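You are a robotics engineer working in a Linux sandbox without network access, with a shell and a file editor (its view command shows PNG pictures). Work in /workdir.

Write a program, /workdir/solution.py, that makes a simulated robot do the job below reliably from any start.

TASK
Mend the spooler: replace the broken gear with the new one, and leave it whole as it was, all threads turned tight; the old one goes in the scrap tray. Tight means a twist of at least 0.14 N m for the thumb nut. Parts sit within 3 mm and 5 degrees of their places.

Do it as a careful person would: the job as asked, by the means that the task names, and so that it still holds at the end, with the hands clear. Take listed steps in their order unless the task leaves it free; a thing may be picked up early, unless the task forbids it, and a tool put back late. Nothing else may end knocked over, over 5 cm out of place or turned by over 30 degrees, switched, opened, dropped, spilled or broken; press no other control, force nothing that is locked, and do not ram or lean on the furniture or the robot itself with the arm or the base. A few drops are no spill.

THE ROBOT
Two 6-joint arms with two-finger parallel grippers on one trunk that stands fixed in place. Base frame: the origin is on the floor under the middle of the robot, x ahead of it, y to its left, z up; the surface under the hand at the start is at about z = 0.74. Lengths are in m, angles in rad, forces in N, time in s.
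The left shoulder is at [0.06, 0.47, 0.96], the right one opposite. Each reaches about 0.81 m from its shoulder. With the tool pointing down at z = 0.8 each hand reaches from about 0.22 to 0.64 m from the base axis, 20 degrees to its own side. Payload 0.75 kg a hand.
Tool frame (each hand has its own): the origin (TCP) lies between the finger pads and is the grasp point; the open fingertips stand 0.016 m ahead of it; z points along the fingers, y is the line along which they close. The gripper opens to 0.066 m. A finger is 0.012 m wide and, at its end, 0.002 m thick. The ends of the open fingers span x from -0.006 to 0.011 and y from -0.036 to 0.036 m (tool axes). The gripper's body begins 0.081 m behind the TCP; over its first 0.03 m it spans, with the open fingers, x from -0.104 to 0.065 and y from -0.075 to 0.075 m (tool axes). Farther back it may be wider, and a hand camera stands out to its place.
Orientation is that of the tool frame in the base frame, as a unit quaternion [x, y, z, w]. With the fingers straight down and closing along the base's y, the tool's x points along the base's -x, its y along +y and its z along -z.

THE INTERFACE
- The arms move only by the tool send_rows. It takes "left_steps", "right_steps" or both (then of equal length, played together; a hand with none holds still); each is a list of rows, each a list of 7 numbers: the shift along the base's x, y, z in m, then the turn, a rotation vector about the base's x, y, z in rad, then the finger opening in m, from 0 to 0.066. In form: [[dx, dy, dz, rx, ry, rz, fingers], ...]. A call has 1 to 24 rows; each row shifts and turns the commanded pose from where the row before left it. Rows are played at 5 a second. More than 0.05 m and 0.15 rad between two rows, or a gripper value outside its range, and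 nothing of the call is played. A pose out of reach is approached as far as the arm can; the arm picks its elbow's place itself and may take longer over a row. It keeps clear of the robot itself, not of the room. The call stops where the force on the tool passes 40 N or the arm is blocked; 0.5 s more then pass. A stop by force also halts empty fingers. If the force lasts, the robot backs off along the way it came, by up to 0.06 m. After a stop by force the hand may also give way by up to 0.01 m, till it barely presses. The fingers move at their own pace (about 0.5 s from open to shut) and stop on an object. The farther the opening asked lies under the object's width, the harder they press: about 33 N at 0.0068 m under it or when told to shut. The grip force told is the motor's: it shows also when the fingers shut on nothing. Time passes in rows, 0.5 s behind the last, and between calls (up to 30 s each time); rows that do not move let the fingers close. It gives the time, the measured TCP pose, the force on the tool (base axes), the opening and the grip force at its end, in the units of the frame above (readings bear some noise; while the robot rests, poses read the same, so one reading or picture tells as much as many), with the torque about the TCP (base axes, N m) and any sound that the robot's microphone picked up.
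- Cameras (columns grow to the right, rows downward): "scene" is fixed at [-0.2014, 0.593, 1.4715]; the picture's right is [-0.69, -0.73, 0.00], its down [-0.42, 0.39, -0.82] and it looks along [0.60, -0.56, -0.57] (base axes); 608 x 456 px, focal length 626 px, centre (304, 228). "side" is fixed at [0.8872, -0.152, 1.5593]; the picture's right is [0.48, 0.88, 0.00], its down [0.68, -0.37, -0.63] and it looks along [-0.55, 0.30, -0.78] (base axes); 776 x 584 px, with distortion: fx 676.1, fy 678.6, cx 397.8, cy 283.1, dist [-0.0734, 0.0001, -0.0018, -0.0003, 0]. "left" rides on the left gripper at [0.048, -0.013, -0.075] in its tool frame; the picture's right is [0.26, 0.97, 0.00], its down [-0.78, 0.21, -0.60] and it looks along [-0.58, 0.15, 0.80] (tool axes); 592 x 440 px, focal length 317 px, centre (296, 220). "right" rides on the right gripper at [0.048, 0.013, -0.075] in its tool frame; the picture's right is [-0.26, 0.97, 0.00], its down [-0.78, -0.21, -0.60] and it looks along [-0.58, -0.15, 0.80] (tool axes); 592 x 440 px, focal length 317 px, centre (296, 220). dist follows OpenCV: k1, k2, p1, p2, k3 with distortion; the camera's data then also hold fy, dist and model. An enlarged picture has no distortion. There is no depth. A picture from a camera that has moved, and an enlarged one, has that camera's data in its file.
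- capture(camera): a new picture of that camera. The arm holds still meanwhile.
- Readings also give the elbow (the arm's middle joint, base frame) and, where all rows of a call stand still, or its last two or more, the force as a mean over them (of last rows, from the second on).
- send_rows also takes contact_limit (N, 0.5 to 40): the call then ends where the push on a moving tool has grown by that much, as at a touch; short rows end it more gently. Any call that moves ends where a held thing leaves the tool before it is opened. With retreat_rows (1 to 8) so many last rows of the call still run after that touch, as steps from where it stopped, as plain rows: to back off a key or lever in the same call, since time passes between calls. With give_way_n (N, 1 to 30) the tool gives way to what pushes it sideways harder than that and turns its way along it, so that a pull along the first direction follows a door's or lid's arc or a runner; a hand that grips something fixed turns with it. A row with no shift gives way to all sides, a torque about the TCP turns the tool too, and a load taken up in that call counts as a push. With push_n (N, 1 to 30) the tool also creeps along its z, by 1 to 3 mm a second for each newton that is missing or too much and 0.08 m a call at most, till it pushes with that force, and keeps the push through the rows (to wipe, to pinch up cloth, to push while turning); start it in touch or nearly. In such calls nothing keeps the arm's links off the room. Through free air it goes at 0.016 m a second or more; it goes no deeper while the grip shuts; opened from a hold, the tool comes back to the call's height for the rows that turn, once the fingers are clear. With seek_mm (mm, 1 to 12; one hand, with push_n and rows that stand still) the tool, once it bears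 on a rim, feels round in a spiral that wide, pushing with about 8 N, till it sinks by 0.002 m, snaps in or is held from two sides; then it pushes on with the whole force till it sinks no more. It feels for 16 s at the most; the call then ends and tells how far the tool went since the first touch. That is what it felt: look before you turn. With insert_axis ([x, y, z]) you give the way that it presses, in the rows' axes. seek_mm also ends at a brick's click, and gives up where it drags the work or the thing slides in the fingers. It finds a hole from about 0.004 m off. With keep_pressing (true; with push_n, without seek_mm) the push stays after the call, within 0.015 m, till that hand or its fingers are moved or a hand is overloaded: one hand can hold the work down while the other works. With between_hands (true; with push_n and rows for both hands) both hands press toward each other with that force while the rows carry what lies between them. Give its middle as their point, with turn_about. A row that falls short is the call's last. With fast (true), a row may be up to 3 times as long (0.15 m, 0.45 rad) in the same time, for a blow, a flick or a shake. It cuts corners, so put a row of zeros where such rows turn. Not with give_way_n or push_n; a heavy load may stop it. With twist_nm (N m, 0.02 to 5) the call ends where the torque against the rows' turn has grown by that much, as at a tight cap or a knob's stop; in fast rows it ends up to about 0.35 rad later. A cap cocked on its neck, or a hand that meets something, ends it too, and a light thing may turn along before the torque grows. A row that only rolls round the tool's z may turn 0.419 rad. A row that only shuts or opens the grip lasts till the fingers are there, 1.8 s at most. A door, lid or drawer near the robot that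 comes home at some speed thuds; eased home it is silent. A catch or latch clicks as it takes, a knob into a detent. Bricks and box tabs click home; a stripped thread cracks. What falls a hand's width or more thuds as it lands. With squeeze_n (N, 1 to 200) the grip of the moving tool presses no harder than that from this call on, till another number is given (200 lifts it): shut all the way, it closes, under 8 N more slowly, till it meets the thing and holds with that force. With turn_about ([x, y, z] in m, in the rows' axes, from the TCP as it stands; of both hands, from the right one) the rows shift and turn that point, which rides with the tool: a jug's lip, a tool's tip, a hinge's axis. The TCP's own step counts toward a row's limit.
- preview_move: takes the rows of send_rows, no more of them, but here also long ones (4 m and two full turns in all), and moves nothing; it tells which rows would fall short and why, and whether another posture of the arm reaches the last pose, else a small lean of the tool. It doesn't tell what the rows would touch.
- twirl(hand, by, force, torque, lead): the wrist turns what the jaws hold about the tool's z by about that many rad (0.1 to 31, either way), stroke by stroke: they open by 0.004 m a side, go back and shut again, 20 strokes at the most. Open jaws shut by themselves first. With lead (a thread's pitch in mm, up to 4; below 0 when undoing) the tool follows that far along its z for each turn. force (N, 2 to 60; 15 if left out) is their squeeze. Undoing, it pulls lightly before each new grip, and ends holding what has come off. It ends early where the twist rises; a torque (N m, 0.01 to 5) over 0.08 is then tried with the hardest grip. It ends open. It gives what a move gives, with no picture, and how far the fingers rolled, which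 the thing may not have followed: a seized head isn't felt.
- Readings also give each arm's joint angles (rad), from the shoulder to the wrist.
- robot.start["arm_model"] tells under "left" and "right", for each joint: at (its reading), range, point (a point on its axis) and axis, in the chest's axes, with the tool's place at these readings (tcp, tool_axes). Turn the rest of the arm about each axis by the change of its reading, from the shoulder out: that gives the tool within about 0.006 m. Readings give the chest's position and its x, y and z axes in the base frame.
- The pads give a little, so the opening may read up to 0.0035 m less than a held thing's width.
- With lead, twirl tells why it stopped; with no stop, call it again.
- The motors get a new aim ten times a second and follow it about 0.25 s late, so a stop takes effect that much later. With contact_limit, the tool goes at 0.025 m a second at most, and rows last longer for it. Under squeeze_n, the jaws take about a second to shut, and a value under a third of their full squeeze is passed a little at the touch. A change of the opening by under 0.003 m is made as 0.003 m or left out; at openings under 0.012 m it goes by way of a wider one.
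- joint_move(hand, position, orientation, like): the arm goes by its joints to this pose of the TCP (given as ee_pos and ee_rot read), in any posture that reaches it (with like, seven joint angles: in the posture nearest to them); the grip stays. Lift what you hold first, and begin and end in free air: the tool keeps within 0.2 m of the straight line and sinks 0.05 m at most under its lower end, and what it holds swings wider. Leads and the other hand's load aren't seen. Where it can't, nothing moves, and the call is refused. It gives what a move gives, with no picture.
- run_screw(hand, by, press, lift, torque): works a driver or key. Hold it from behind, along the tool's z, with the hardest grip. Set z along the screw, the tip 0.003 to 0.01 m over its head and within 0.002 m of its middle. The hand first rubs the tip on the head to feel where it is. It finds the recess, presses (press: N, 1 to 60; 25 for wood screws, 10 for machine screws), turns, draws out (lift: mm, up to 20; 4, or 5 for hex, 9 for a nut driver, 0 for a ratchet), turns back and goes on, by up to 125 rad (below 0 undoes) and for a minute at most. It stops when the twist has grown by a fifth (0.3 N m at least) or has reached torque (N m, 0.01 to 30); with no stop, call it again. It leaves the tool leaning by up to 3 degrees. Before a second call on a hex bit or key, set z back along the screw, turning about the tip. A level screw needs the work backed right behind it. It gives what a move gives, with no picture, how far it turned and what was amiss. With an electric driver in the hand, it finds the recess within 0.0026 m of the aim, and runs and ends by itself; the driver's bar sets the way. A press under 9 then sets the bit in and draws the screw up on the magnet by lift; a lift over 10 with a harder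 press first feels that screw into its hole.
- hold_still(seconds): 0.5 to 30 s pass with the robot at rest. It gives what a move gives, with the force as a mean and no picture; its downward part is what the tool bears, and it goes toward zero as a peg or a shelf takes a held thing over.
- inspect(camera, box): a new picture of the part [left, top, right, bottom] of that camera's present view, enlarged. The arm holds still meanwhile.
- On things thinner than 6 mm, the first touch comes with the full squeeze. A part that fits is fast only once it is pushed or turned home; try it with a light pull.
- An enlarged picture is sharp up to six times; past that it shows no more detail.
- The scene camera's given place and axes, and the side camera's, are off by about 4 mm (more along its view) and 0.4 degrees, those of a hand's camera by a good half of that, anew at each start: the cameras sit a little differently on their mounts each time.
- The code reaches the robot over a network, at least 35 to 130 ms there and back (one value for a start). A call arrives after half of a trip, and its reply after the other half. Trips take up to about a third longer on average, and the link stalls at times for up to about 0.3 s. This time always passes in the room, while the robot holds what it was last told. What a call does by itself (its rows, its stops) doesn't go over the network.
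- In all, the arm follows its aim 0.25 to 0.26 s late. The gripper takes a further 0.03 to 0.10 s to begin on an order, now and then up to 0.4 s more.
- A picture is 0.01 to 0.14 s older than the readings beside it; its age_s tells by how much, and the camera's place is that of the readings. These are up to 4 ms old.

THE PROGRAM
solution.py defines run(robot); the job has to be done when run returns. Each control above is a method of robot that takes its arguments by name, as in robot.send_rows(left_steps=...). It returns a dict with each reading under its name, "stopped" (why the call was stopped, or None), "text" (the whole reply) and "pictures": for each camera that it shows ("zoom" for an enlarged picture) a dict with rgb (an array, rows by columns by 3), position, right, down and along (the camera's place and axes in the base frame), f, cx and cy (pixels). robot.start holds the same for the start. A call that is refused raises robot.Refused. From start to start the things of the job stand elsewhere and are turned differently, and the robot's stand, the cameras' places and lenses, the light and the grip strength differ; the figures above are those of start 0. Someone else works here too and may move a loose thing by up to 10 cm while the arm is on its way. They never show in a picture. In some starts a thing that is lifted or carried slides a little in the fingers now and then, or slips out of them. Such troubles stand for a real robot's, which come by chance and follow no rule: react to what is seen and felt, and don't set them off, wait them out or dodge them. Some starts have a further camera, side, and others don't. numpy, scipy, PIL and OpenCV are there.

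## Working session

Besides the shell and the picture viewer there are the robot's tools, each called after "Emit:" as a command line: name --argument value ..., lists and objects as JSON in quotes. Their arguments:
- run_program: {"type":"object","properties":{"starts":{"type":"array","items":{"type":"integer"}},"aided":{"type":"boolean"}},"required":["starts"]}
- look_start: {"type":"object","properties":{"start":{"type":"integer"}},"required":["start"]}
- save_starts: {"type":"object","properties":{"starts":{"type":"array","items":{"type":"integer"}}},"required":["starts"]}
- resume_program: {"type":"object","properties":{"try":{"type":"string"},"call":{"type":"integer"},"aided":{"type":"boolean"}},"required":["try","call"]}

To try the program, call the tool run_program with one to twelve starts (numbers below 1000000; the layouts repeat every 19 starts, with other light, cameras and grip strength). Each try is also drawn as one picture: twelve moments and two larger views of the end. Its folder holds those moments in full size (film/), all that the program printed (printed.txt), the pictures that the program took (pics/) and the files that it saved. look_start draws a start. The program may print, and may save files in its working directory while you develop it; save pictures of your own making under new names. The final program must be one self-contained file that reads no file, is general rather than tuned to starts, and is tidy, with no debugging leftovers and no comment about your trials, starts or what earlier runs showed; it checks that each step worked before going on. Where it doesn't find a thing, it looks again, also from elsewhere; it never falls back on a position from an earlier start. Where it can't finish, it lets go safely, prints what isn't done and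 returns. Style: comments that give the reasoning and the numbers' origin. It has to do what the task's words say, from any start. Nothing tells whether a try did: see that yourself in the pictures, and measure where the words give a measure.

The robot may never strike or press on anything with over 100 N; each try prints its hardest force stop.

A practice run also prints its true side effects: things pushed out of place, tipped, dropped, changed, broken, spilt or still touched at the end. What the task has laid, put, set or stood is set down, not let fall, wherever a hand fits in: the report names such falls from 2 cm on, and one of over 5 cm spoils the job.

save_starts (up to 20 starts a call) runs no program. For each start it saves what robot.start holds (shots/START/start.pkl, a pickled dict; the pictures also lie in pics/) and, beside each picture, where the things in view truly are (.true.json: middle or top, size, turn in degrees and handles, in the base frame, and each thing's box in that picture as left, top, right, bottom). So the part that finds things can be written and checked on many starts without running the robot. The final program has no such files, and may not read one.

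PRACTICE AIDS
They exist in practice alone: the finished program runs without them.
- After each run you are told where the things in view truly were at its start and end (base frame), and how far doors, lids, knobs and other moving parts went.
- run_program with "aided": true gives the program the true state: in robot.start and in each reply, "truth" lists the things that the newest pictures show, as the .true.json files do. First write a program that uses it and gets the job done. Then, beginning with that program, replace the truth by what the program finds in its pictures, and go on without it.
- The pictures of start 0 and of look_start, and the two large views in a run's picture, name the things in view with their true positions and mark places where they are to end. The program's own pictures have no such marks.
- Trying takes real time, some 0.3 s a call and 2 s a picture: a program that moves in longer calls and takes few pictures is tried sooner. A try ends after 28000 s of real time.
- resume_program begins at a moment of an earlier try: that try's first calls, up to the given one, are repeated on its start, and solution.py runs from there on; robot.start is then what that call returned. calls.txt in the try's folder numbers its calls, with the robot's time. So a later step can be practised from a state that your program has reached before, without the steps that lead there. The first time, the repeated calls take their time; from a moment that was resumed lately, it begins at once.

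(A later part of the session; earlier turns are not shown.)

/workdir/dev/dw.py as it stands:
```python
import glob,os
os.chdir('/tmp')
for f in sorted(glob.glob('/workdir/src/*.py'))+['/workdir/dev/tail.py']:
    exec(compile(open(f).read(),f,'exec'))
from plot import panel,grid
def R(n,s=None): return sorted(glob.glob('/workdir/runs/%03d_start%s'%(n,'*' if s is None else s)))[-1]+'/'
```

```bash
cd /workdir && cat src/e_arm.py
```

```text
# ---------------------------------------------------------------- the arms

DOWN = spin(y=np.pi)        # fingers straight down, closing along y
OPEN = 0.066
JOINTS = [0, 1, 3, 4, 5, 6]  # the readings list a seventh joint that never moves
WRIST = 0.2                  # from the TCP back to the wrist's centre, by the arm's model
REACH = 0.602                # from shoulder to wrist; at 0.606 the elbow is straight


class Retry(Exception):
    """A step went wrong in a way that another attempt may mend."""


class Chain:
    """The kinematics of one arm, from the robot's own description of it."""

    def __init__(self, model, chest):
        self.rest = np.array(model["at"])[JOINTS]
        self.high = np.array(model["range"])[JOINTS, 1]
        self.axes = unit(np.array(model["axis"])[JOINTS]) @ chest[:3, :3].T
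        self.points = apply(chest, np.array(model["point"])[JOINTS])
        self.tool = chest @ pose(rot(rotvec(np.array(model["tool_axes"]).T)), model["tcp"])

    def forward(self, q):
        """The tool's pose at these joint angles, and how each joint nudges it."""
        T, axes, points = np.eye(4), np.zeros((6, 3)), np.zeros((6, 3))
        for i, (axis, point) in enumerate(zip(self.axes, self.points)):
            axes[i], points[i] = T[:3, :3] @ axis, T[:3, :3] @ point + T[:3, 3]
            R = rot(axis * (q[i] - self.rest[i]))
            T = T @ pose(R, point - R @ point)
        T = T @ self.tool
        return T, np.c_[np.cross(axes, T[:3, 3] - points), axes].T

    def inverse(self, T, q, zero=0.0):
        """Joint readings for the pose T, starting from q; zero is what they lack of the true angles.
        Beyond reach, or where the wrist would bend to within 0.06 rad of its stop, the tool leans."""
        scale = np.array([1, 1, 1, 0.05, 0.05, 0.05])
        for _ in range(40):
            now, jacobian = self.forward(q + zero)
            overbent = max(q[4] - self.high[4] + 0.06, 0)
            J = np.r_[jacobian * scale[:, None], np.eye(1, 6, 4) * (overbent > 0)]
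            step = np.linalg.solve(J.T @ J + 1e-6 * np.eye(6), J.T @ np.r_[gap(T, now) * scale, -overbent])
            q = q + step * min(1, 0.3 / max(abs(step).max(), 1e-9))
            if abs(step).max() < 1e-5:
                break
        return q


class Hand:
    """One arm. Poses given to it and by it are true ones: the readings, corrected by the joint
    offsets (zero) and the small rest (local) that its camera has shown."""

    # Half the dead band that friction gives each joint (rad), measured by stepping to and fro,
    # and how far the aim is ahead of the joint in the middle of that band.
    PLAY = np.array([2.0, 14.0, 5.0, 1.5, 2.0, 1.5]) * 1e-3
    SAG = np.array([0.0, -16.0, -8.0, 0.0, 0.0, 0.0]) * 1e-3
    STIFFNESS = np.array([280, 280, 280, 120, 120, 17])    # N m/rad, from pressing on the table

    def __init__(self, robot, side):
        self.robot, self.side = robot, side
        start = robot.start
        chest = pose(np.array(start["chest axes"]).T, start["chest position"])
        self.chain = Chain(start["arm_model"][side], chest)
        self.shoulder = self.chain.points[1]
        self.q = self.chain.rest
        self.zero, self.local = np.zeros(6), np.zeros(6)
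        # The motors' aim is not told, so it is tracked: aim = joint + bias + a lead within PLAY.
        self.aim, self.bias = self.chain.tool, self.SAG
        self.told_mount = inv(self.chain.tool) @ View(start["pictures"][side]).camera
        self.mount = self.told_mount    # the camera's true pose in the tool frame
        self.order = OPEN               # the opening last asked for
        self.held, self.snapped, self.pictures = None, False, 1
        self.note(start)

    def note(self, reply):
        """Take in the readings. The joints are rounded coarsely, the position finely: merge them."""
        side = self.side
        q = np.array(reply[side + "_joint angles"])[JOINTS]
        read = pose(Rotation.from_quat(reply[side + "_ee_rot"]).as_matrix(), reply[side + "_ee_pos"])
        self.q = self.merged(q, read, 0.7e-3)
        self.width = reply[side + "_grip_width"]
        self.twist = np.array(reply[side + "_wrist_torque"]) @ read[:3, 2]
        self.force = np.array(reply.get(side + "_mean force", reply[side + "_ft_force"]))
        heard = str(reply.get("heard"))    # a push fit snaps as it goes on, and pops as it comes off
        self.snapped = heard.rfind("snap") > heard.rfind("pop") or (self.snapped and "pop" not in heard)

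    def merged(self, q, read, roughness):
        now, jacobian = self.chain.forward(q)
        weight = 0.7e-3 / np.repeat([0.05 * MM, roughness], 3)
        J = jacobian * weight[:, None]
        return q + np.linalg.solve(J.T @ J + np.eye(6), J.T @ (gap(read, now) * weight))

    @property
    def tool(self):
        return nudged(self.chain.forward(self.q + self.zero)[0], self.local)

    @property
    def camera(self):
        return self.tool @ self.mount

    def angles(self, T, near=None):
        return self.chain.inverse(nudged(T, -self.local), self.q if near is None else near, self.zero)

    def aimed(self):
        return self.chain.inverse(self.aim, self.q)

    def posture(self, T):
        """Joint angles for a pose far from the present one. The roll joint cannot pass half a turn."""
        q = self.chain.rest.copy()
        now, jacobian = self.chain.forward(q)
        q[5] += rotvec(swing(T[:3, 2], now[:3, 2]) @ T[:3, :3] @ now[:3, :3].T) @ jacobian[3:, 5]
        q = self.angles(T, q)
        return np.r_[q[:5], wrap(q[5])]

    def winding(self, q):
        """How far the wrist is rolled from its middle, clockwise as seen from above."""
        T, jacobian = self.chain.forward(q)
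        return q[5] * (jacobian[3:, 5] @ T[:3, 2])

    def wound(self, T, winding):
        return T @ spin(z=winding - self.winding(self.posture(T)))

    def stretch(self, T):
        """From shoulder to wrist. The upper arm cannot sink below 0.153 rad above level, so the
        way to a lower wrist leads round the elbow and is longer."""
        arm = T[..., :3, 3] - WRIST * T[..., :3, 2] - self.shoulder
        return norm(arm) + 0.31 * np.maximum(0.153 - arm[..., 2] / REACH, 0) ** 2

    def within_reach(self, T, point=(0, 0, 0)):
        """T, leaned about a point that rides with the tool, as far as the arm's length asks."""
        for _ in range(90):
            if self.stretch(T) > REACH:
                lean = 0.5 * DEG * unit(np.cross(T[:3, 2], T[:3, 3] - self.shoulder))
                T = nudged(T @ shift(*point), np.r_[0, 0, 0, lean]) @ inv(shift(*point))
        return T

    def send(self, poses, width=None, turn=0.145, **options):
        """Move the aim through these poses, in rows no longer than the robot takes. It rounds rows
        to four places; so does this, or the tracked aim would drift from the true one."""
        self.order = self.order if width is None else float(np.clip(width, 0, OPEN))
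        aims = [self.aim]
        for T in poses:
            last, step = aims[-1], gap(T, aims[-1])
            count = int(max(norm(step[:3]) / 0.048, norm(step[3:]) / turn)) + 1
            aims += [nudged(last, np.round(step / count, 4) * (k + 1)) for k in range(count)]
        for k in range(0, len(aims) - 1, 24):
            part = aims[k:k + 25]
            rows = [[*map(float, gap(b, a)), self.order] for a, b in zip(part, part[1:])]
            reply = self.robot.send_rows(**{self.side + "_steps": rows}, **options)
            self.note(reply)
            self.aim = part[-1]
            if reply["stopped"] or "out of reach" in reply["text"]:
                self.aim = self.chain.forward(self.q)[0]    # the robot puts the aim about where the tool is
                raise Retry(f"the {self.side} arm stopped: {reply['stopped'] or 'out of reach'}")
            if self.lost_hold():
                raise Retry(f"the {self.held.name} slipped out")

    def anchor(self, rise):
        """Go up by a joint move. Rows only shift the aim; this sets it to a pose that is known."""
        T = self.within_reach(raised(self.chain.forward(self.q)[0], rise))
        self.note(self.robot.joint_move(hand=self.side, position=T[:3, 3].tolist(),
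                                        orientation=Rotation.from_matrix(T[:3, :3]).as_quat().tolist(),
                                        like=np.insert(self.q, 2, 0).tolist()))
        self.aim, self.bias = T, self.SAG

    def lost_hold(self):
        return self.held is not None and self.width < self.held.width - 7 * MM

    def follow(self, path, rest=0, pressing=False, **options):
        """Play a list of joint angles, leading every joint through its dead band."""
        begin = last = self.q
        lead = np.clip(self.aimed() - self.q - self.bias, -self.PLAY, self.PLAY)
        poses = []
        for q in path:
            moving = abs(q - last) > 0.3e-3
            lead = np.where(moving, np.sign(q - last) * self.PLAY, lead)
            last = np.where(moving, q, last)
            poses.append(self.chain.forward(q + self.bias + lead)[0])
        self.send(poses + poses[-1:] * rest, **options)
        if not pressing:
            # A joint that did not budge has more dead band than thought: push it on next time.
            stuck = abs(self.q - begin) < 0.3 * abs(last - begin)
            short = self.aimed() - self.q - self.bias - lead
            change = np.where(stuck, short + 0.3 * lead, 0.5 * short * (last != begin))
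            self.bias = np.clip(self.bias + change, self.SAG - 0.04, self.SAG + 0.04)

    def line(self, goal, pace=0.03):
        start, q, path = self.tool, self.q, []
        step = gap(goal, start)
        count = int(np.ceil(max(norm(step[:3]) / pace, norm(step[3:]) / 0.1, 1)))
        for k in range(1, count + 1):
            q = self.angles(nudged(start, step * k / count), q)
            path.append(q)
        return path

    def go(self, goal, pace=0.03, **options):
        self.follow(self.line(goal, pace), **options)

    def relax(self):
        """Put every joint's aim in the middle of its dead band, so that the tool pushes on nothing."""
        self.bias = np.clip(self.bias, self.SAG - 0.005, self.SAG + 0.005)
        self.send([self.chain.forward(self.q + self.bias)[0]])

    def roll(self, angle, **options):
        """Turn about the fingers' axis; positive is clockwise as seen from above."""
        count = int(abs(angle) / 0.4) + 1
        self.send([self.aim @ spin(z=angle * (k + 1) / count) for k in range(count)], turn=0.41, **options)

    def grip(self, width):
        """Move the fingers alone, till they are there or have stopped; they may start late."""
        for again in range(3):
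            before = self.width
            self.send([self.aim], width)
            if abs(self.width - self.order) < 2 * MM or (again and abs(self.width - before) < 1 * MM):
                break

    def miss(self, goal, point):
        """The step from the tool's pose to the goal, at a point that rides with the tool."""
        return gap(goal @ shift(*point), self.tool @ shift(*point))

    def creep(self, step, point):
        """Shift a point that rides with the tool. The wrist joints move in jerks of about half a
        degree, so they rest and the three big joints do the fine work."""
        T, jacobian = self.chain.forward(self.q + self.zero)
        J = (lever(T[:3, :3] @ point) @ jacobian)[:3, :3]
        turn = np.linalg.solve(J.T @ J + 0.03 ** 2 * np.eye(3), J.T @ step)
        self.follow([self.q + np.r_[turn, 0, 0, 0]])

    def settle(self, goal, point=(0, 0, 0), across=0.8 * MM, height=1.5 * MM, tries=6):
        """Correct till the point is where the goal puts it, unless something is in the way."""
        force = self.force
        for _ in range(tries):
            miss = self.miss(goal, point)
            askew = norm(miss[3:]) > 0.8 * DEG
            if norm(miss[:2]) < across and abs(miss[2]) < height and not askew:
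                return
            if askew or norm(miss[:3]) > 4 * MM:
                self.go(goal)
            else:
                self.creep(miss[:3], point)
            if norm(self.force - force) > 20:
                return self.relax()

    def advance(self, goal, point=(0, 0, 0), way=-1, step=2 * MM):
        """Step down (way 1: up) to the goal, taking out the miss in the other directions too.
        Gives the height that is left where something is in the way.

        The force reading is blurred by friction, and a joint may stick for a step or two in free
        air. So a block is a stall together with some force, or a long stall, or much force."""
        left, stalls = way * self.miss(goal, point)[2], 0
        forces = [self.force[2]]
        for _ in range(40):
            if left < 0.4 * MM:
                break
            miss = self.miss(goal, point)
            miss[2] = way * min(left + 0.3 * MM, step) if stalls == 0 else way * 1.5 * MM
            self.follow([self.angles(nudged(self.tool @ shift(*point), miss) @ shift(*-np.array(point)))])
            before, left = left, way * self.miss(goal, point)[2]
            stalls = stalls + 1 if before - left < 0.6 * MM else 0
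            push = way * (np.median(forces) - self.force[2])
            if (stalls >= 2 and push > 6) or stalls >= 4 or push > 14:
                self.relax()
                break
            if stalls == 0:
                forces.append(self.force[2])
        return left

    def press(self, force, point):
        """Push straight down at a point that rides with the tool, till it has grown by this force
        or something snaps home. Each joint is aimed ahead by what its share of the load asks."""
        T, jacobian = self.chain.forward(self.q + self.zero)
        per_newton = -(lever(T[:3, :3] @ point) @ jacobian)[2] / self.STIFFNESS
        easy, begin = self.force[2], self.aimed()
        for asked in np.arange(4, 1.5 * force + 8, 4):
            if self.force[2] - easy < force and not self.snapped:
                self.send([self.chain.forward(begin + asked * per_newton)[0]] * 3)

    def picture(self, box=None):
        if box is None:
            view = View(self.robot.capture(camera=self.side)["pictures"][self.side])
            # Readings and pictures are both noisy, so the mount that links them is a running mean.
            self.pictures += 1
            linked = gap(inv(self.chain.forward(self.q)[0]) @ view.camera, self.told_mount)
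            linked = np.clip(linked, -0.6 * MM, 0.6 * MM) * [1, 1, 1, 0, 0, 0]
            self.told_mount = nudged(self.told_mount, linked / min(self.pictures, 12))
            self.q = self.merged(self.q, view.camera @ inv(self.told_mount), 0.15e-3)
            return view
        return View(self.robot.inspect(camera=self.side, box=box)["pictures"]["zoom"],
                    592 / (box[2] - box[0]))


def facing(point, heading, lean=0.0):
    """A tool pose with a level closing line. The camera looks toward the heading, and the
    fingers lean that way."""
    return shift(*point) @ spin(z=heading) @ spin(y=-lean) @ DOWN
```

```bash
cd /workdir && cat src/f_bench.py && cat src/a_geom.py
```

```text
# ---------------------------------------------------------------- what is known of the bench

# How far a thing may be from its noted pose: along and about x, y, z (mm, degrees).
HINGED = (0.15, 0.15, 0.15, 0.3, 0.3, 2)     # the two gears that stay
SEATED = (0.3, 0.3, 0.4, 0.6, 0.6, 1.5)      # a bore has about 0.3 mm of play
THREADED = (0.3, 0.3, 2, 0.6, 0.6, 1.5)
LYING = (15, 15, 0.3, 0.7, 0.7, 8)
FREE = (4, 4, 4, 4, 4, 6)
FALLEN = (8, 8, 7, 14, 14, 14)
HELD = (2.5, 0.5, 2.5, 1, 5, 3)              # in the tool's axes: the pads fix y, and little else


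def doubt_from(slack, axes):
    return doubt_of(np.multiply(slack[:3], MM), np.multiply(slack[3:], DEG), axes)


class Thing:
    """T is its pose in the bench frame, or None while it is lost or held. period is the turn
    after which it looks the same, 0 for a round thing. tips are the rotations (degrees) in which
    it can lie on the table, by its hull and its centre of mass; the first is the right way up."""

    def __init__(self, name, mesh, T=None, slack=SEATED, period=2 * np.pi, tips=[(0, 0)], spacing=3 * MM):
        self.name, self.mesh, self.T, self.slack, self.period = name, mesh, T, slack, period
        self.last = T    # where it was last known to be
        self.dots = mesh.dots(spacing)
        self.middle = (mesh.low + mesh.high) / 2
        self.radius = norm(mesh.high - mesh.low) / 2
        tipped = [spin(x=x * DEG) @ spin(y=y * DEG) for x, y in tips]
        self.rests = np.array([raised(T, -apply(T, mesh.quads)[..., 2].min()) for T in tipped])

    def turning_shows(self, T):
        """Whether a turn about the vertical changes its looks."""
        return self.period > 0 or abs(T[2, 2]) < 0.94

    def turns(self, rest):
        """Turns to try in a search: a step moves the rim by about 8 mm, or a third of a tooth."""
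        period = self.period or 2 * np.pi
        count = max(3, int(period * self.radius / (8 * MM))) if self.turning_shows(rest) else 1
        return np.arange(count) * period / count


def grips(hold, depth, headings=range(0, 360, 15), leans=range(-30, 31, 6), pad=3):
    """Tool poses in a part's frame. hold (mm) is the point in it that lies between the pads, and
    depth how far down the fingers that is. A fingertip is 10 mm wide and its middle lies 3 mm off
    the tool's axis (pad); leaning lowers one of its corners, so the grip rises to match."""
    return [facing((hold + 5 * np.sin(abs(lean) * DEG) * (abs(lean) <= 30) * UP) * MM, heading * DEG, lean * DEG)
            @ shift(-pad * MM, 0, -depth * MM) for heading in headings for lean in leans]


def both_ways(*leans):
    return [sign * lean for lean in leans for sign in (1, -1)]


class Part(Thing):
    """A thing that is taken in hand, and belongs at the pose seat. In mm: width is what the
    gripper reads on it, opening the width for coming and going, and engaged the height over
    which it sits on its pins or shaft. There, the tool may lean by steepest degrees. The spare
    grips are for when something is in the way of the others."""

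    def __init__(self, name, mesh, seat, grips, width, opening, engaged, steepest=32, spare=(), **shape):
        super().__init__(name, mesh, seat, **shape)
        self.seat, self.grips, self.steepest = seat, np.array([*grips, *spare]), steepest
        self.grip_costs = np.repeat([0, 10], [len(grips), len(spare)])
        self.failures = 0    # for each grip, how often one like it has just failed
        self.width, self.opening, self.engaged = width * MM, opening * MM, engaged * MM
        self.grip = self.hold = None    # while it is held: its pose in the tool frame, and its point between the pads


class Bench:
    """The spooler's pose B, the things round it, and the hands' errors. A Kalman filter holds
    B and, for each hand, six joint offsets and a small rest that fades as the hand moves on."""

    REST = np.repeat([0.6 * MM, 0.2 * DEG], 3) ** 2
    STAND = stand()

    def __init__(self, robot):
        self.robot = robot
        self.hands = [Hand(robot, "left"), Hand(robot, "right")]
        self.views, self.guesses = [], {}    # of the last look
        self.B = shift(z=0.74)               # the table's height is told; the rest is yet to be found
        self.P = np.zeros((30, 30))
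        self.P[:6, :6] = np.diag(np.array([0.03, 0.03, 0.004, 0.1 * DEG, 0.1 * DEG, 5 * DEG]) ** 2)
        for hand, slot in zip(self.hands, (6, 18)):
            hand.joint_slots, hand.rest_slots = slice(slot, slot + 6), slice(slot + 6, slot + 12)
            hand.looked_from = hand.tool
            # The task tells of 2 to 6 degrees at the fingertips, but only some millimetres.
            J = hand.chain.forward(hand.q)[1][:3]
            self.P[hand.joint_slots, hand.joint_slots] = np.linalg.inv(
                np.diag((np.array([1, 1, 1.5, 3, 3, 3]) * DEG) ** -2) + J.T @ J / (5 * MM) ** 2)
            self.P[hand.rest_slots, hand.rest_slots] = np.diag(self.REST)

        stubs = np.where(np.isin(np.arange(22), [20, 21, 0, 1, 9, 10, 11, 12, 13]), -1.3, 2.05)
        axle = shift(z=16 * MM)
        self.plate = Thing("spooler", plate(), np.eye(4))
        self.wheels = [Thing("crank gear", wheel(36, 10), shift(y=CRANK_Y * MM) @ axle, HINGED),
                       Thing("spindle gear", wheel(16, 8), shift(y=SPINDLE_Y * MM) @ axle, HINGED)]
        # The first grips of each part keep the fingertips 1 to 2 mm clear of what it lies on.
        # The steep ones after them serve to set it upright when it has fallen over.
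        self.old = Part("broken gear", idler("grey", stubs), axle, grips((0, 0, 6), 12), 42, 60, 29)
        self.new = Part("new gear", idler("orange"), axle, self.old.grips, 42, 60, 29, period=PITCH)
        self.cover = Part("cover", cover(), shift(z=30 * MM), grips((0, 14, 3), 14.2, (90, 270)), 33, 50, 20,
                          spare=[T for y in (-36, -11, 39, 64) for T in grips((0, y, 3), 14.2, (90, 270))])
        # The nut is turned by rolling the tool, so it is held upright and on the tool's axis.
        self.nut = Part("thumb nut", nut(), shift(z=36 * MM),
                        grips((0, 0, 8.4), 10.6, leans=[0], pad=0)
                        + grips((0, 0, 7.2), 13.5, range(0, 360, 45), both_ways(22, 39, 47, 133, 141, 165))
                        + grips((0, 0, 7.2), 13.5, (90, 270), both_ways(67, 90, 113)),
                        20, 36, 9, steepest=5, period=0, tips=[(0, 0), (44, 0), (90, 0), (180, 0)])
        self.crank = Part("crank", crank(), shift(0, CRANK_Y * MM, 38 * MM),
                          grips((0, 0, 12), 10, (80, 90, 100, 260, 270, 280))
                          + grips((0, 48, 41), 11, (0, 180), both_ways(42, 48, 66, 78, 90, 102))
                          + grips((0, 0, 3.5), 13, (0, 180), both_ways(90, 102, 114, 138))
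                          + grips((0, 0, 6), 12, (90, 270), both_ways(148)),
                          21, 44, 12, tips=[(-18.5, 0), (-2.2, 90), (-2.2, -90), (148, 0)])
        self.cone = Part("cone", cone(), shift(0, SPINDLE_Y * MM, 38 * MM),
                         grips((0, 0, 80), 8) + grips((0, 0, 76), 9, (90, 270), both_ways(62, 70, 78, 90, 102, 114))
                         + grips((0, 0, 50), 9, (90, 270), both_ways(78, 90, 102, 114)),
                         28.5, 50, 12, period=0, tips=[(0, 0), (37, 0), (102, 0)])
        self.tray = Thing("scrap tray", tray(), None, LYING, np.pi, spacing=4 * MM)
        self.leaflet = Thing("leaflet", leaflet(), None, LYING, spacing=10 * MM)
        self.new.T = self.new.last = None
        self.things = [self.tray, self.new, self.old, self.cover, self.nut, self.crank, self.cone, *self.wheels]

    def place(self, thing):
        """A thing's pose in the base frame."""
        return self.B @ thing.T

    def held_pose(self, hand):
        """The pose in the bench frame of what this hand holds."""
        return inv(self.B) @ hand.tool @ hand.held.grip

    def placed(self, *without):
        """The things whose poses on the bench are known."""
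        return [t for t in (self.plate, self.leaflet, *self.things) if t.T is not None and t not in without]

    def assembly(self):
        """One mesh of the spooler's opaque parts, as far as it is put together."""
        return joined([t.mesh.moved(t.T) for t in self.placed() if t.slack in (SEATED, HINGED) and t.mesh.opaque])

    def own_body(self, hand):
        """What this hand's camera sees of the robot."""
        gripper = fingers(hand.width) + knuckles(hand.width)
        return [gripper.moved(inv(hand.mount)), self.STAND.moved(inv(hand.camera))]

    @staticmethod
    def find_mount(hand, views):
        """Each camera sits a few mm off its told place; its own fingers show by how much. It takes
        several backgrounds: against a dark one, an inner edge of a finger may pass for its outline."""
        T = inv(hand.told_mount)
        guess = Guess(fingers(hand.width), T, doubt_of(3 * MM, 0.3 * DEG))
        fit(views, [guess], [knuckles(hand.width).moved(T)], -T[:3, 2], (48, 24, 12, 6, 3, 2))
        hand.mount = inv(guess.T)
        return guess.support > 0.5

    def expectation(self, hand):
        """How the filter's state nudges the spooler's pose in this hand's camera."""
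        moved, rest = gap(hand.tool, hand.looked_from), hand.rest_slots
        keep = np.exp(-norm(moved[:3]) / 0.1 - norm(moved[3:]) / 0.8)
        hand.looked_from, hand.local = hand.tool, hand.local * keep
        self.P[rest] *= keep
        self.P[:, rest] *= keep
        self.P[rest, rest] += np.diag(self.REST) * (1 - 0.9 * keep ** 2)
        H = np.zeros((6, 30))
        H[:, :6] = np.kron(np.eye(2), hand.camera[:3, :3].T)
        H[:, rest] = -H[:, :6] @ lever(self.B[:3, 3] - hand.tool[:3, 3])
        H[:, hand.joint_slots] = H[:, rest] @ hand.chain.forward(hand.q + hand.zero)[1]
        return H

    def learn(self, H, guess):
        S = H @ self.P @ H.T
        gain = self.P @ H.T @ np.linalg.inv(S)
        step = gain @ gap(guess.T, guess.prior)
        self.P -= gain @ (S - guess.covariance) @ gain.T
        self.B = nudged(self.B, step[:6])
        for hand in self.hands:
            hand.zero = hand.zero + step[hand.joint_slots]
            hand.local = hand.local + step[hand.rest_slots]

    def expected(self, hand, H):
        """A guess for each thing, in this hand's camera."""
        T0, tool = inv(hand.camera) @ self.B, inv(hand.mount)
        guesses = {self.plate: Guess(self.plate.mesh, T0, np.linalg.inv(H @ self.P @ H.T))}
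        for thing in self.placed(self.plate, self.leaflet):
            guesses[thing] = Guess(thing.mesh, T0 @ thing.T, doubt_from(thing.slack, T0[:3, :3]), True)
        if hand.held:    # the pads centre it, and it pivots between them
            part = hand.held
            T = tool @ shift(y=-apply(part.grip, part.hold)[1]) @ part.grip
            to_pads = lever(T[:3, :3] @ part.hold)
            guesses[part] = Guess(part.mesh, T, to_pads.T @ doubt_from(HELD, tool[:3, :3]) @ to_pads)
        return guesses

    def other_starts(self, hand, view, guesses, thing, around, reach):
        """Other poses to start a fit from, where this thing may be too far off for it to catch."""
        guess, up = guesses[thing], guesses[self.plate].prior[:3, 2]
        now = {t: g.T for t, g in guesses.items()}
        if thing is self.plate:
            T = search(view, self.assembly(), guess.prior, reach, around, up, np.array([-4, 0, 4]) * DEG)
            return [{t: T @ inv(guess.prior) @ g.prior if g.rides or g is guess else g.T for t, g in guesses.items()}]
        if thing is hand.held:
            pivot = shift(*apply(guess.prior, thing.hold)) @ pose(hand.mount[:3, :3].T)
            starts = [pivot @ spin(y=angle * DEG) @ inv(pivot) @ guess.prior for angle in (-14, -6, 0, 6, 14)]
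        elif thing.slack in (LYING, FREE):
            starts = [guess.prior @ spin(z=k * PITCH / 3) for k in ((-1, 0, 1) if thing.period else [0])]
        else:
            return []
        around = around + [g.mesh.moved(g.T) for g in guesses.values() if g is not guess]
        starts = [search(view, thing.mesh, T, reach, around, up) for T in starts]
        if thing is self.cover:    # its long edges fit wherever it is along its length
            starts += [guess.T @ shift(y=y * MM) for y in (-12, -8, -4, 4, 8, 12)]
        return [{**now, thing: T} for T in starts]

    def look(self, hand, focus=None, reach=0):
        """Take a picture, fit all that should show in it and learn from that. A small thing in
        focus is also taken enlarged; or, with reach, it is sought within that many pixels.
        Tells whether the thing in focus (else the spooler) was seen."""
        focus = focus or self.plate
        self.views = views = [hand.picture()]
        H = self.expectation(hand)
        expected = self.expected(hand, H)
        T0, around = expected[self.plate].T, self.own_body(hand)
        if self.leaflet.T is not None:
            around.append(self.leaflet.mesh.moved(T0 @ self.leaflet.T))
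        middle = apply(expected[focus].T, focus.middle)
        if focus.radius < 0.04 and not reach and views[0].holds(views[0].project(middle)):
            half = np.array([1.35, 1]) * min(0.8 * focus.radius / middle[2] * views[0].f + 20, 180)
            centre = np.clip(views[0].project(middle), half, views[0].size - half)
            views.append(hand.picture([int(v) for v in (*(centre - half), *(centre + half))]))

        def fitted(starts):
            trial = {t: Guess(g.mesh, g.prior, g.doubt, g.rides, starts.get(t)) for t, g in expected.items()}
            fit(views, list(trial.values()), around, T0[:3, 2], (10, 6, 4, 2, 2))
            return trial

        guesses = fitted({})
        for thing in dict.fromkeys([self.plate, focus]):
            doubtful = guesses[thing].shown > 60 and guesses[thing].support < (0.65 if thing is self.cover else 0.4)
            if doubtful or thing is hand.held or (reach and thing is focus):
                for starts in self.other_starts(hand, views[0], guesses, thing, around, max(reach, 30)):
                    guesses = max(guesses, fitted(starts), key=lambda fits: sum(g.count for g in fits.values()))
        for thing, guess in guesses.items():
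            # Few edges fit by chance on the bare table or between the fingers, so less evidence will
            # do there. Metal needs that: it is light or dark by what it mirrors.
            if thing is hand.held or thing.slack == LYING:
                guess.seen |= guess.support > 0.19 and guess.count > 60
        self.guesses = guesses
        standing = [g for t, g in guesses.items() if t is not hand.held]
        if sum(g.count for g in standing) > 0.3 * sum(g.shown for g in standing):
            self.learn(H, guesses[self.plate])
        T0 = inv(hand.camera) @ self.B
        for thing, guess in guesses.items():
            if guess.seen and thing is hand.held:
                thing.grip = hand.mount @ guess.T
            elif guess.seen and thing is not self.plate:    # take over what its place leaves loose
                loose = np.array(thing.slack) * [1, 1, 1, 1, 1, thing.turning_shows(thing.T)] >= 2
                thing.T = thing.last = nudged(thing.T, gap(inv(T0) @ guess.T, thing.T) * loose)
            elif thing.slack == LYING and thing is not hand.held and guess.shown > 100 and guess.support < 0.15:
                thing.T = None    # it should have shown well: someone has moved it
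        return guesses[focus].seen
"""Mend the hand spooler: take it apart down to the broken gear, put that in the scrap tray, and
build it up again round the new one.

The bores leave about 0.3 mm of play, while the arms' readings are off by millimetres and degrees.
So the work is steered by the hand cameras: the known shapes of the things are fitted to the edges
in each picture, which gives the spooler's pose, the arm's own errors and how a held part lies in
the fingers. Grips, parking places and ways are chosen from these poses as the work goes on.
Every step is judged by what is then seen and felt, and is repeated from there if it has failed.

From the bottom up: poses, shapes, picture fitting, Hand (one arm), Bench (what is known),
Planner (grips and ways), Scout (searching) and Mechanic (the steps of the job).
"""

import copy
from functools import partial
from itertools import product

import cv2
import numpy as np
from scipy.spatial.transform import Rotation

MM = 0.001
DEG = np.pi / 180
UP = np.array([0.0, 0.0, 1.0])


# ---------------------------------------------------------------- poses (4 x 4 matrices)

def rot(vector):
    return cv2.Rodrigues(np.array(vector, float))[0]


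def rotvec(matrix):
    return cv2.Rodrigues(np.array(matrix, float))[0].ravel()


def pose(R=np.eye(3), p=(0, 0, 0)):
    T = np.eye(4)
    T[:3, :3], T[:3, 3] = R, p
    return T


def shift(x=0.0, y=0.0, z=0.0):
    return pose(p=(x, y, z))


def spin(x=0.0, y=0.0, z=0.0):
    return pose(rot([x, y, z]))


def raised(T, height):
    return shift(z=height) @ T


def inv(T):
    return pose(T[:3, :3].T, -T[:3, :3].T @ T[:3, 3])


def apply(T, points):
    points = np.asarray(points, float)
    return (points.reshape(-1, 3) @ T[:3, :3].T + T[:3, 3]).reshape(points.shape)


def nudged(T, step):
    """T shifted by step[:3] and turned about its own origin by step[3:], in the outer axes."""
    return pose(rot(step[3:]) @ T[:3, :3], T[:3, 3] + step[:3])


def gap(A, B):
    """The step that nudges B to A."""
    return np.r_[A[:3, 3] - B[:3, 3], rotvec(A[:3, :3] @ B[:3, :3].T)]


def norm(v):
    return np.linalg.norm(v, axis=-1)


def unit(v):
    return v / np.maximum(norm(v), 1e-12)[..., None]


def wrap(angle, period=2 * np.pi):
    return (angle + period / 2) % period - period / 2


def yaw_of(T):
    return np.arctan2(T[1, 0] - T[0, 1], T[0, 0] + T[1, 1])


def lean_of(T):
    return np.arccos(np.clip(T[2, 2], -1, 1))


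def swing(a, b):
    """The shortest rotation from direction a to direction b."""
    axis = np.cross(a, b)
    return rot(unit(axis) * np.arctan2(norm(axis), a @ b))
```

```bash
cd /workdir && cat dev/tail.py && cat dev/mk.sh && cat dev/wedge.py && cat dev/sum.sh && cat dev/ev.sh
```

```text
# ======================= development wrapper =======================
import pickle,time,traceback,os,re
np.set_printoptions(precision=1,suppress=True,linewidth=250)
U=np.array([1e3,1e3,1e3,57.3,57.3,57.3])
LOG=[None,None]
def log(*a):
    t='[%d] '%(LOG[1].n if LOG[1] else 0)+' '.join(str(x) for x in a)
    if LOG[0]: LOG[0].write(t+'\n');LOG[0].flush()
    else: print(t)
class Dev:
    def __init__(s,robot): s.r=robot;s.b=s.carried=None;s.n=0;s.pics=[];s.start=robot.start;s.Refused=robot.Refused;s.time=0;s.truth={t['name']:t for t in robot.start.get('truth',[])}
    def __getattr__(s,k):
        f=getattr(s.r,k)
        def g(**kw):
            s.n+=1;r=f(**kw);s.last=r;s.time=r.get('time_s',s.time)
            if k in('capture','inspect'): s.pics.append(r['pictures'])
            for t in r.get('truth',[]):
                o=s.truth.get(t['name']);b=s.b;held=[TRUE.get(h.held.name,h.held.name) for h in b.hands if h.held] if b else []
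                if held and t['name'] in held: s.carried=t['name']
                elif o and 'centre' in t and 'centre' in o and norm(np.subtract(o['centre'],t['centre']))>0.008 and (t['name']!=s.carried or t['tilt']>25): log('!! TRUTH moved',t['name'],o['centre'],'->',t['centre'],'yaw',t['yaw'],'tilt',t['tilt'])
                if not held and t['name']==s.carried: s.carried=None
            s.truth.update({t['name']:t for t in r.get('truth',[]) if 'centre' in t})
            if "out of reach" in r.get("text",""): log("!! short:",re.search("out of reach.*",r["text"])[0][:200])
            if r.get('stopped'): log('!! stopped:',r['stopped'][:200])
            if r.get('heard'): log('!! heard:',r['heard'])
            return r
        return g
def drawfit(view,guesses,gamma=0.8,text=''):
    im=np.ascontiguousarray(np.uint8(255*(view.rgb[...,::-1]/255.)**gamma))
    for g in guesses:
        for o in g.outlines:
            if o.view is not view: continue
            _,px,_=o.placed(g.T)
            w=o.misses(g.T,1.5*view.blur)[1] if hasattr(o,'found') else np.ones(len(px))
            for p,v in list(zip(px,w))[::2]:
                cv2.circle(im,tuple(np.int32(p*16)),12,(0,255,0) if v>0.4 else (255,0,255),-1,cv2.LINE_AA,4)
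    cv2.putText(im,text,(5,im.shape[0]-8),0,.55,(0,255,255),2)
    return im
def allthings(b): return [b.plate,b.leaflet,b.tray,b.new,b.old,b.cover,b.nut,b.crank,b.cone,*b.wheels]
def state(b):
    H=[{a:(v.__dict__ if a=='chain' else v.name if a=='held' and v else v) for a,v in h.__dict__.items() if a!='robot'} for h in b.hands]
    return dict(n=b.robot.n,B=b.B,P=b.P,H=H,bare=b.bare,top=b.top,active=b.active and b.active.side,names=[t.name for t in b.things],step=getattr(b,'step',-1),
                T=[{k:v for k,v in t.__dict__.items() if k in('T','grip','slack','last','hold','failures')} for t in allthings(b)])
def restore(robot,S):
    st=pickle.load(open('/workdir/shots/8/start.pkl','rb'));robot.start,keep=st,robot.start;b=Mechanic(robot);robot.start=keep
    robot.n,b.B,b.P,b.bare,b.step=S['n'],S['B'],S['P'],S['bare'],S['step'];b.located=True
    b.top=S['top'] if 'top' in S or b.bare is None and S.setdefault('top',None) else b.bare is not None and Chart.table(type('X',(),dict(TABLE=0,likeness=lambda s,*a:b.bare*1.))())[1]
    by={t.name:t for t in allthings(b)};b.things=[by[n] for n in S['names']]
    for t,v in zip(allthings(b),S['T']): t.__dict__.update(v)
    for h,d in zip(b.hands,S['H']):
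        if h.side==S['active']: b.active=h
        for a,v in d.items():
            if a=='chain': h.chain.__dict__.update(v)
            elif a=='held' and v: h.held=by[v]
            else: setattr(h,a,v)
    return b
TRUE={'cone':'winding cone','crank':'spooler crank','cover':'gear cover'}
def tru(b,t):
    x=b.robot.truth.get(TRUE.get(t.name,t.name));return x and '%s y%s t%s'%(x['centre'],x['yaw'],x['tilt'])
def wrapm(cls,name):
    def deco(f):
        old=getattr(cls,name);setattr(cls,name,lambda s,*a,**k:f(old,s,*a,**k))
    return deco
def short(t): return {'spooler':'plate','crank gear':'W1','spindle gear':'W2','broken gear':'old','new gear':'new','thumb nut':'nut','scrap tray':'tray'}.get(t.name,t.name)
@wrapm(Bench,'look')
def _(old,b,h,focus=None,reach=0):
    S=pickle.dumps(state(b));b.robot.pics=[];t0=time.process_time();seen=old(b,h,focus,reach);n=b.robot.n;G=b.guesses;p=G[b.plate];f=focus or b.plate
    if LOG[0]: pickle.dump((S,b.robot.pics,h.side,focus and focus.name,reach),open('look%04d.pkl'%n,'wb'))
    g=G[f];R=np.kron(np.eye(2),(h.mount if h.held is f else inv(p.T))[:3,:3])
    log('look',h.side[0],short(f),'OK' if seen else 'NOT SEEN','%.1fs'%(time.process_time()-t0),'dP',gap(p.T,p.prior)*U,' '.join('%s %.2f/%d'%(short(t),x.support,x.count) for t,x in G.items() if x.shown>30),
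        *(['| d',R@gap(g.T,g.prior if h.held is f else p.T@inv(p.prior)@g.prior)*U] if focus else []),*(['inhand',apply(f.grip,f.hold)*1e3] if h.held is f else []))
    if LOG[0]:
        for k,v in enumerate(b.views): cv2.imwrite('f%04d_%d.jpg'%(n,k),drawfit(v,G.values(),text=f'{n} {h.side} {short(f)}'))
    return seen
@wrapm(Hand,'advance')
def _(old,h,goal,point=(0,0,0),**k):
    tr=[(h.miss(goal,point),h.force)];of=h.follow
    def fo(*a,**kk): of(*a,**kk);tr.append((h.miss(goal,point),h.force))
    h.follow=fo
    try: left=old(h,goal,point,**k)
    finally: del h.follow
    log('advance left %.1f'%(left*1e3),'xy',tr[-1][0][:2]*1e3,'z/F',' '.join('%.1f/%.0f'%(-m[2]*1e3,f[2]) for m,f in tr));return left
MOVES=[]
@wrapm(Hand,'follow')
def _(old,h,path,rest=0,pressing=False,**k):
    d=dict(n=h.robot.n,side=h.side,held=h.held and h.held.name,q0=h.q,a0=h.aimed(),bias=h.bias,path=np.array(path[-3:]),rows=len(path),rest=rest,pressing=pressing,F0=h.force)
    old(h,path,rest,pressing,**k);d.update(q1=h.q,a1=h.aimed(),F1=h.force,J=h.chain.forward(h.q)[1]);MOVES.append(d)
@wrapm(Hand,'settle')
def _(old,h,goal,point=(0,0,0),*a,**k):
    n=h.robot.n;old(h,goal,point,*a,**k);log('  settle',h.robot.n-n,h.miss(goal,point)*U)
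@wrapm(Hand,'press')
def _(old,h,force,point):
    n=h.robot.n;f=h.force[2];z=h.tool[2,3];os_=h.send;tr=[];T0=h.tool
    def se(*a,**k):
        os_(*a,**k);tr.append('%.1f/%.0f'%((h.tool[2,3]-z)*1e3,h.force[2]))
        if 0: log('    ',h.force,(h.aimed()-h.q)*1e3,gap(h.tool,T0)*U,'tau',h.chain.forward(h.q)[1].T@np.r_[h.force,h.robot.last[h.side+'_wrist_torque']],'w %.1f'%(h.width*1e3))
    h.send=se
    try: r=old(h,force,point)
    finally: del h.send
    log('press F %.1f ->'%f,*tr,'snapped',h.snapped);return r
@wrapm(Hand,'roll')
def _(old,h,a,**k):
    T=h.tool;old(h,a,**k);log('  roll %.2f twist %.2f lag %.3f w %.1f'%(a,h.twist,h.winding(h.aimed())-h.winding(h.q),h.width*1e3),'drift',gap(h.tool,T)[:3]*1e3,'F',h.force)
@wrapm(Hand,'grip')
def _(old,h,w,**k):
    old(h,w,**k)
    if w==0: log('grip w %.1f'%(h.width*1e3),'force',h.robot.last.get(h.side+'_grasp_force'),k)
def descr(T):
    return '%s hd %.0f lean %.0f'%(np.round(T[:3,3]*1e3).astype(int),yaw_of(T@DOWN)/DEG,lean_of(T@DOWN)/DEG)
@wrapm(Planner,'plan')
def _(old,b,part,*a):
    t0=time.process_time();c=old(b,part,*a)
    if c:
        h,g,T=c;d=b.obstacles(part);ends=([b.place(part)@g] if part.T is not None else [])+[b.B@T@g]
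        log('plan',short(part),h.side,' -> '.join('%s s%.3f c%.0f'%(descr(e),h.stretch(e),1e3*clearance(e,part.opening,d[d[:,2]>apply(e,[.003,0,.0165])[2]-.0005])) for e in ends),'%.1fs'%(time.process_time()-t0))
    else: log('plan',short(part),'NONE %.1fs'%(time.process_time()-t0))
    return c
@wrapm(Planner,'travel')
def _(old,b,h,goal,width=None):
    n=b.robot.n;old(b,h,goal,width);log('travel',h.side[0],descr(goal),'calls',b.robot.n-n,'miss',gap(h.within_reach(goal),h.tool)*U)
def pd(b,t,T): return '%s tilt %.0f'%(np.round(apply(b.B@T,t.middle)*1e3).astype(int),lean_of(T)/DEG)
JUDGED=[]
def flush(b,t):
    if JUDGED: log('judged',short(t),len(JUDGED),' | '.join('%.0f %.2f %s %s'%(j[0],j[1],pd(b,t,j[2]),'L' if j[3]==LYING else 'F') for j in sorted(JUDGED,key=lambda j:-j[0])[:3]),'TRUE',tru(b,t))
    JUDGED.clear()
_fm=Bench.find_mount
def _f(h,views):
    r=_fm(h,views);log('mount',h.side,r,gap(h.mount,h.told_mount)*U);return r
Bench.find_mount=staticmethod(_f)
@wrapm(Scout,'judge')
def _(old,b,*a):
    r=old(b,*a);JUDGED.append(r);return r
@wrapm(Scout,'proposals')
def _(old,b,t,shots):
    flush(b,t)
    if LOG[0]: pickle.dump((state(b),t.name,[(dict(rgb=v.rgb,f=v.f,cx=v.centre[0]+.5,cy=v.centre[1]+.5,position=v.camera[:3,3],right=v.camera[:3,0],down=v.camera[:3,1],along=v.camera[:3,2]),c,[m.__dict__ for m in h]) for v,c,h in shots],b.robot.truth.get(TRUE.get(t.name,t.name))),open('seek%04d_%s.pkl'%(b.robot.n,short(t)),'wb'))
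    return old(b,t,shots)
@wrapm(Scout,'pick_out')
def _(old,b,t,shots):
    t0=time.process_time();old(b,t,shots);flush(b,t);log('!! found' if t.last is not None and b.step>0 else 'found',short(t),t.T is not None and (pd(b,t,t.T),t.slack==LYING),tru(b,t),'%.0fs'%(time.process_time()-t0))
def seek(path):
    S,name,sh,truth=pickle.load(open(path,'rb'));b=restore(Dev(Fake([])),S);shots=[]
    for v,c,h in sh:
        ms=[Mesh.__new__(Mesh) for m in h]
        for m,d in zip(ms,h): m.__dict__.update(d)
        shots.append((View(v),c,ms))
    return b,[t for t in allthings(b) if t.name==name][0],shots,truth
@wrapm(Scout,'find_leaflet')
def _(old,b,shots):
    old(b,shots);log('leaflet',b.leaflet.T is not None and (apply(b.place(b.leaflet),[.0965,0,0])*1e3,yaw_of(b.place(b.leaflet))/DEG-90),tru(b,b.leaflet))
    if LOG[0]: cv2.imwrite('bare.png',np.uint8(np.clip(Chart(b.masked(shots),b.B[2,3]).likeness(Chart.TABLE,0,.2)*170+85,0,255))[::-1,::-1])
@wrapm(Mechanic,'sits')
def _(old,b,h,part,target):
    r=old(b,h,part,target);g=b.guesses[part];log('sits',short(part),r,gap(inv(b.guesses[b.plate].T)@g.T,target)*U,tru(b,part));return r
@wrapm(Mechanic,'tighten')
def _(old,b,h):
    log('!! nut on stud: height %.1f'%(b.nut_height(h)*1e3),(inv(b.B)@h.tool@b.nut.grip)[:2,3]*1e3);return old(b,h)
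@wrapm(Mechanic,'recover')
def _(old,b):
    log('!! RECOVER');old(b)
DROPS=[]
def drop(b,h,height,tilt=0):
    p=h.held;h.go(h.within_reach(raised(h.tool,height)));log('!! INJECT drop',p.name,tilt)
    if tilt:
        c=apply(h.tool@p.grip,p.middle);out=unit((c-h.shoulder)*[1,1,0]);R=shift(*c)@pose(rot(np.cross(out,UP)*tilt*DEG))@shift(*-c);T=R@h.tool
        T=raised(T,max(b.B[2,3]+.02-min(undersides(T,.066).min(),apply(T@p.grip,p.dots)[:,2].min()),0));h.go(raised(h.tool,.03))
        try: h.go(h.within_reach(T),rest=2)
        except Retry: pass
    rows=[[0,0,0,0,0,0,min(h.width+.012,.066)]]*3;h.note(b.robot.send_rows(**{h.side+'_steps':rows}));h.send([h.aim]*6)
@wrapm(Mechanic,'pick')
def _(old,b,h,part,grip):
    lying=part.slack==LYING;old(b,h,part,grip)
    for d in DROPS:
        if d[0]==b.step and d[1]=='pick': DROPS.remove(d);drop(b,h,d[2]);break
@wrapm(Mechanic,'lay')
def _(old,b,h,part,target):
    for d in DROPS:
        if d[0]==b.step and d[1]=='lay': DROPS.remove(d);b.travel(h,b.carrying(h,target,.02));drop(b,h,d[2],TILT);break
    return old(b,h,part,target)
@wrapm(Mechanic,'insert')
def _(old,b,h,part,target,*a):
    for d in DROPS:
        if d[0]==b.step and d[1]=='insert': DROPS.remove(d);b.travel(h,shift(*d[3])@b.carrying(h,target,part.engaged+.01));drop(b,h,0);break
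    return old(b,h,part,target,*a)
class Fake:
    Refused=Exception
    def __init__(s,pics): s.p=list(pics);s.start={}
    def capture(s,**k): return dict(pictures=s.p.pop(0))
    inspect=capture
def replay(path):
    S,pics,side,focus,reach=pickle.load(open(path,'rb'));b=restore(Dev(Fake(pics)),pickle.loads(S));h=b.hands[side=='right']
    return b,h,focus and [t for t in allthings(b) if t.name==focus][0],reach
_print=print
def print(*a,**k):
    _print(*a,**k)
    if LOG[0]: log('!! PRINT',*a)
def run(robot):
    robot=Dev(robot);LOG[:]=open('log.txt','w'),robot;t0=time.time();c0=time.process_time()
    rng=np.random.default_rng(int(abs(np.array(robot.start['left_joint angles'])).sum()*1e5+sum(p['rgb'].sum() for p in robot.start['pictures'].values()))%2**31)
    for k in rng.permutation(len(MENU))[:INJECT]: DROPS.append((*MENU[k],rng.uniform(.005,.025)*(MENU[k][1]!='pick' or MENU[k][0]>4),(*rng.normal(0,.006,2),0)))
    log('cwd',os.getcwd(),'DROPS',DROPS)
    try:
        if RESUME: b=restore(robot,pickle.load(open(RESUME,'rb')))
        else: b=Mechanic(robot);b.step=0;b.persist(b.begin,True);log('B',b.B[:3,3]*1e3,yaw_of(b.B)/DEG,tru(b,b.nut),'zero',[h.zero/DEG for h in b.hands])
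        steps=b.steps()[1:];robot.b=b
        for k in range(b.step,STOP):
            b.step=k;pickle.dump(state(b),open('mark%d.pkl'%k,'wb'));log('=== STEP',k,steps[k][0],'t',robot.time)
            b.persist(steps[k][1],True)
        b.withdraw(b.active);print('DONE')
    except Exception as e:
        log(traceback.format_exc());print('FAILED',repr(e))
        try: b.persist(b.stand_down,False)
        except Exception: log(traceback.format_exc())
    pickle.dump(MOVES,open('moves.pkl','wb'))
    print('calls',robot.n,'sim %.0f real %.0f cpu %.0f'%(robot.time,time.time()-t0,time.process_time()-c0))
#!/bin/bash
# usage: [INJECT=n] [MENU="[(7,'pick'),..]"] mk.sh [STOP] [RESUME]
cd /workdir; (cat src/*.py dev/tail.py; echo "STOP=${1:-10}"; echo "INJECT=${INJECT:-0}"; echo "TILT=${TILT:-0}"; echo "MENU=${MENU:-[]}"; if [ -n "$2" ]; then echo "RESUME='/workdir/runs/$2'"; else echo "RESUME=None"; fi) > solution.py; python3 -c "import ast;ast.parse(open('solution.py').read())"; python3 -m pyflakes solution.py 2>/dev/null | grep -v "unused\|redefin" | head
from dw import *
import sys,collections
from scipy.spatial import cKDTree
log=lambda *a:None
rng=np.random.default_rng(int(sys.argv[1]));N=int(sys.argv[2])
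dirs=sorted(glob.glob('/workdir/runs/05[48]_start*')+glob.glob('/workdir/runs/060_start*'))
res=collections.defaultdict(collections.Counter)
def grabbable(b,p):
    tg=np.array([p.seat@spin(z=t*DEG) for t in (range(0,360,30) if p.period<1 else [0])])
    return b.plan(p,tg,np.zeros(len(tg))) or b.relay(p,apply(b.B,p.seat[:3,3]))
for it in range(N):
    k,name=[(5,'new'),(6,'cover'),(7,'nut'),(8,'crank'),(9,'cone')][it%5];d=rng.choice(dirs)
    if not os.path.exists(d+'/mark%d.pkl'%k): continue
    b=restore(Dev(Fake([])),pickle.load(open(d+'/mark%d.pkl'%k,'rb')));p=getattr(b,name);obs=b.obstacles(p)
    while True:
        rest=p.rests[rng.integers(len(p.rests))] if name!='cone' else p.rests[2]
        onplate=name=='nut' and rng.random()<.5
        T=shift(*(p.seat[:2,3]+rng.normal(0,.05,2)),.01315*onplate)@spin(z=rng.uniform(0,6.3))@rest
        body=apply(b.B@T,p.dots);o=obs[(obs[:,2]>body[:,2].min()+.002)&(obs[:,2]<body[:,2].max()+.03)]
        if onplate and not(abs(T[0,3])<.045 and -.085<T[1,3]<.115): continue
        if cKDTree(o[:,:2]).query(body[:,:2])[0].min()>.0025 and b.top[Chart.cells(body)].all(): break
    p.T,p.slack=T,FREE if onplate else LYING;out=[];t0=time.process_time()
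    for n in range(4):
        if grabbable(b,p): out.append('ok');break
        c=b.push_plan(p)
        if not c: out.append('NONE(%d)'%len(b.slides(p)));break
        out.append('%s %s way %s'%(c[0].side[0],descr(c[1]),np.round(c[3][:2]*1e3)))
        p.T=inv(b.B)@shift(*c[3])@b.place(p)
        if onplate and not(abs(p.T[0,3])<.048 and -.088<p.T[1,3]<.119): p.T=raised(p.T,-.01315);onplate=False;p.slack=LYING
    res[name][(len(out)-1,out[-1][:4] if out[-1][0] in 'oN' else 'more')]+=1
    if out!=['ok']: print(d[-11:],name,np.round(apply(T,p.middle)*1e3),'tilt %.0f'%(lean_of(T)/DEG),out,'%.0fs'%(time.process_time()-t0),flush=True)
for k,v in res.items(): print(k,dict(v))
#!/bin/bash
# usage: sum.sh RUN [starts]: events of each try
r=$(printf %03d $1); shift
for d in ${@:-$(ls -d /workdir/runs/${r}_start* | sed 's/.*start//' | sort -n)}; do echo -n "--- $d: "; grep -a "!! \|=== STEP" /workdir/runs/${r}_start$d/log.txt | grep -v "RECOVER\|heard: \(pop\|snap\)$\|PRINT Trying again: the [a-z]* arm stopped" | sed 's/=== STEP \([0-9]\).*/S\1/; s/!! //; s/PRINT //; s/Trying again: //; s/stopped: stopped in row [0-9]* //; s/; the commanded.*//; s/(the readings.*//' | cut -c1-120 | tr '\n' ';' | cut -c1-${W:-1100}; echo; done
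#!/bin/bash
# usage: ev.sh RUN START PATTERN BEFORE AFTER [nth]
f=/workdir/runs/$(printf %03d $1)_start$2/log.txt
grep -a -v "settle" $f | sed 's/dP \[[^]]*\]//; s/ \(W[12]\|tray\) [0-9./]*//g; s/; the commanded pose is now the measured one//; s/  */ /g' > /tmp/ev.txt
n=$(grep -a -n -- "$3" /tmp/ev.txt | sed -n "${6:-1}p" | cut -d: -f1)
sed -n "$((n-$4)),$((n+$5))p" /tmp/ev.txt | cut -c1-${W:-190}
```

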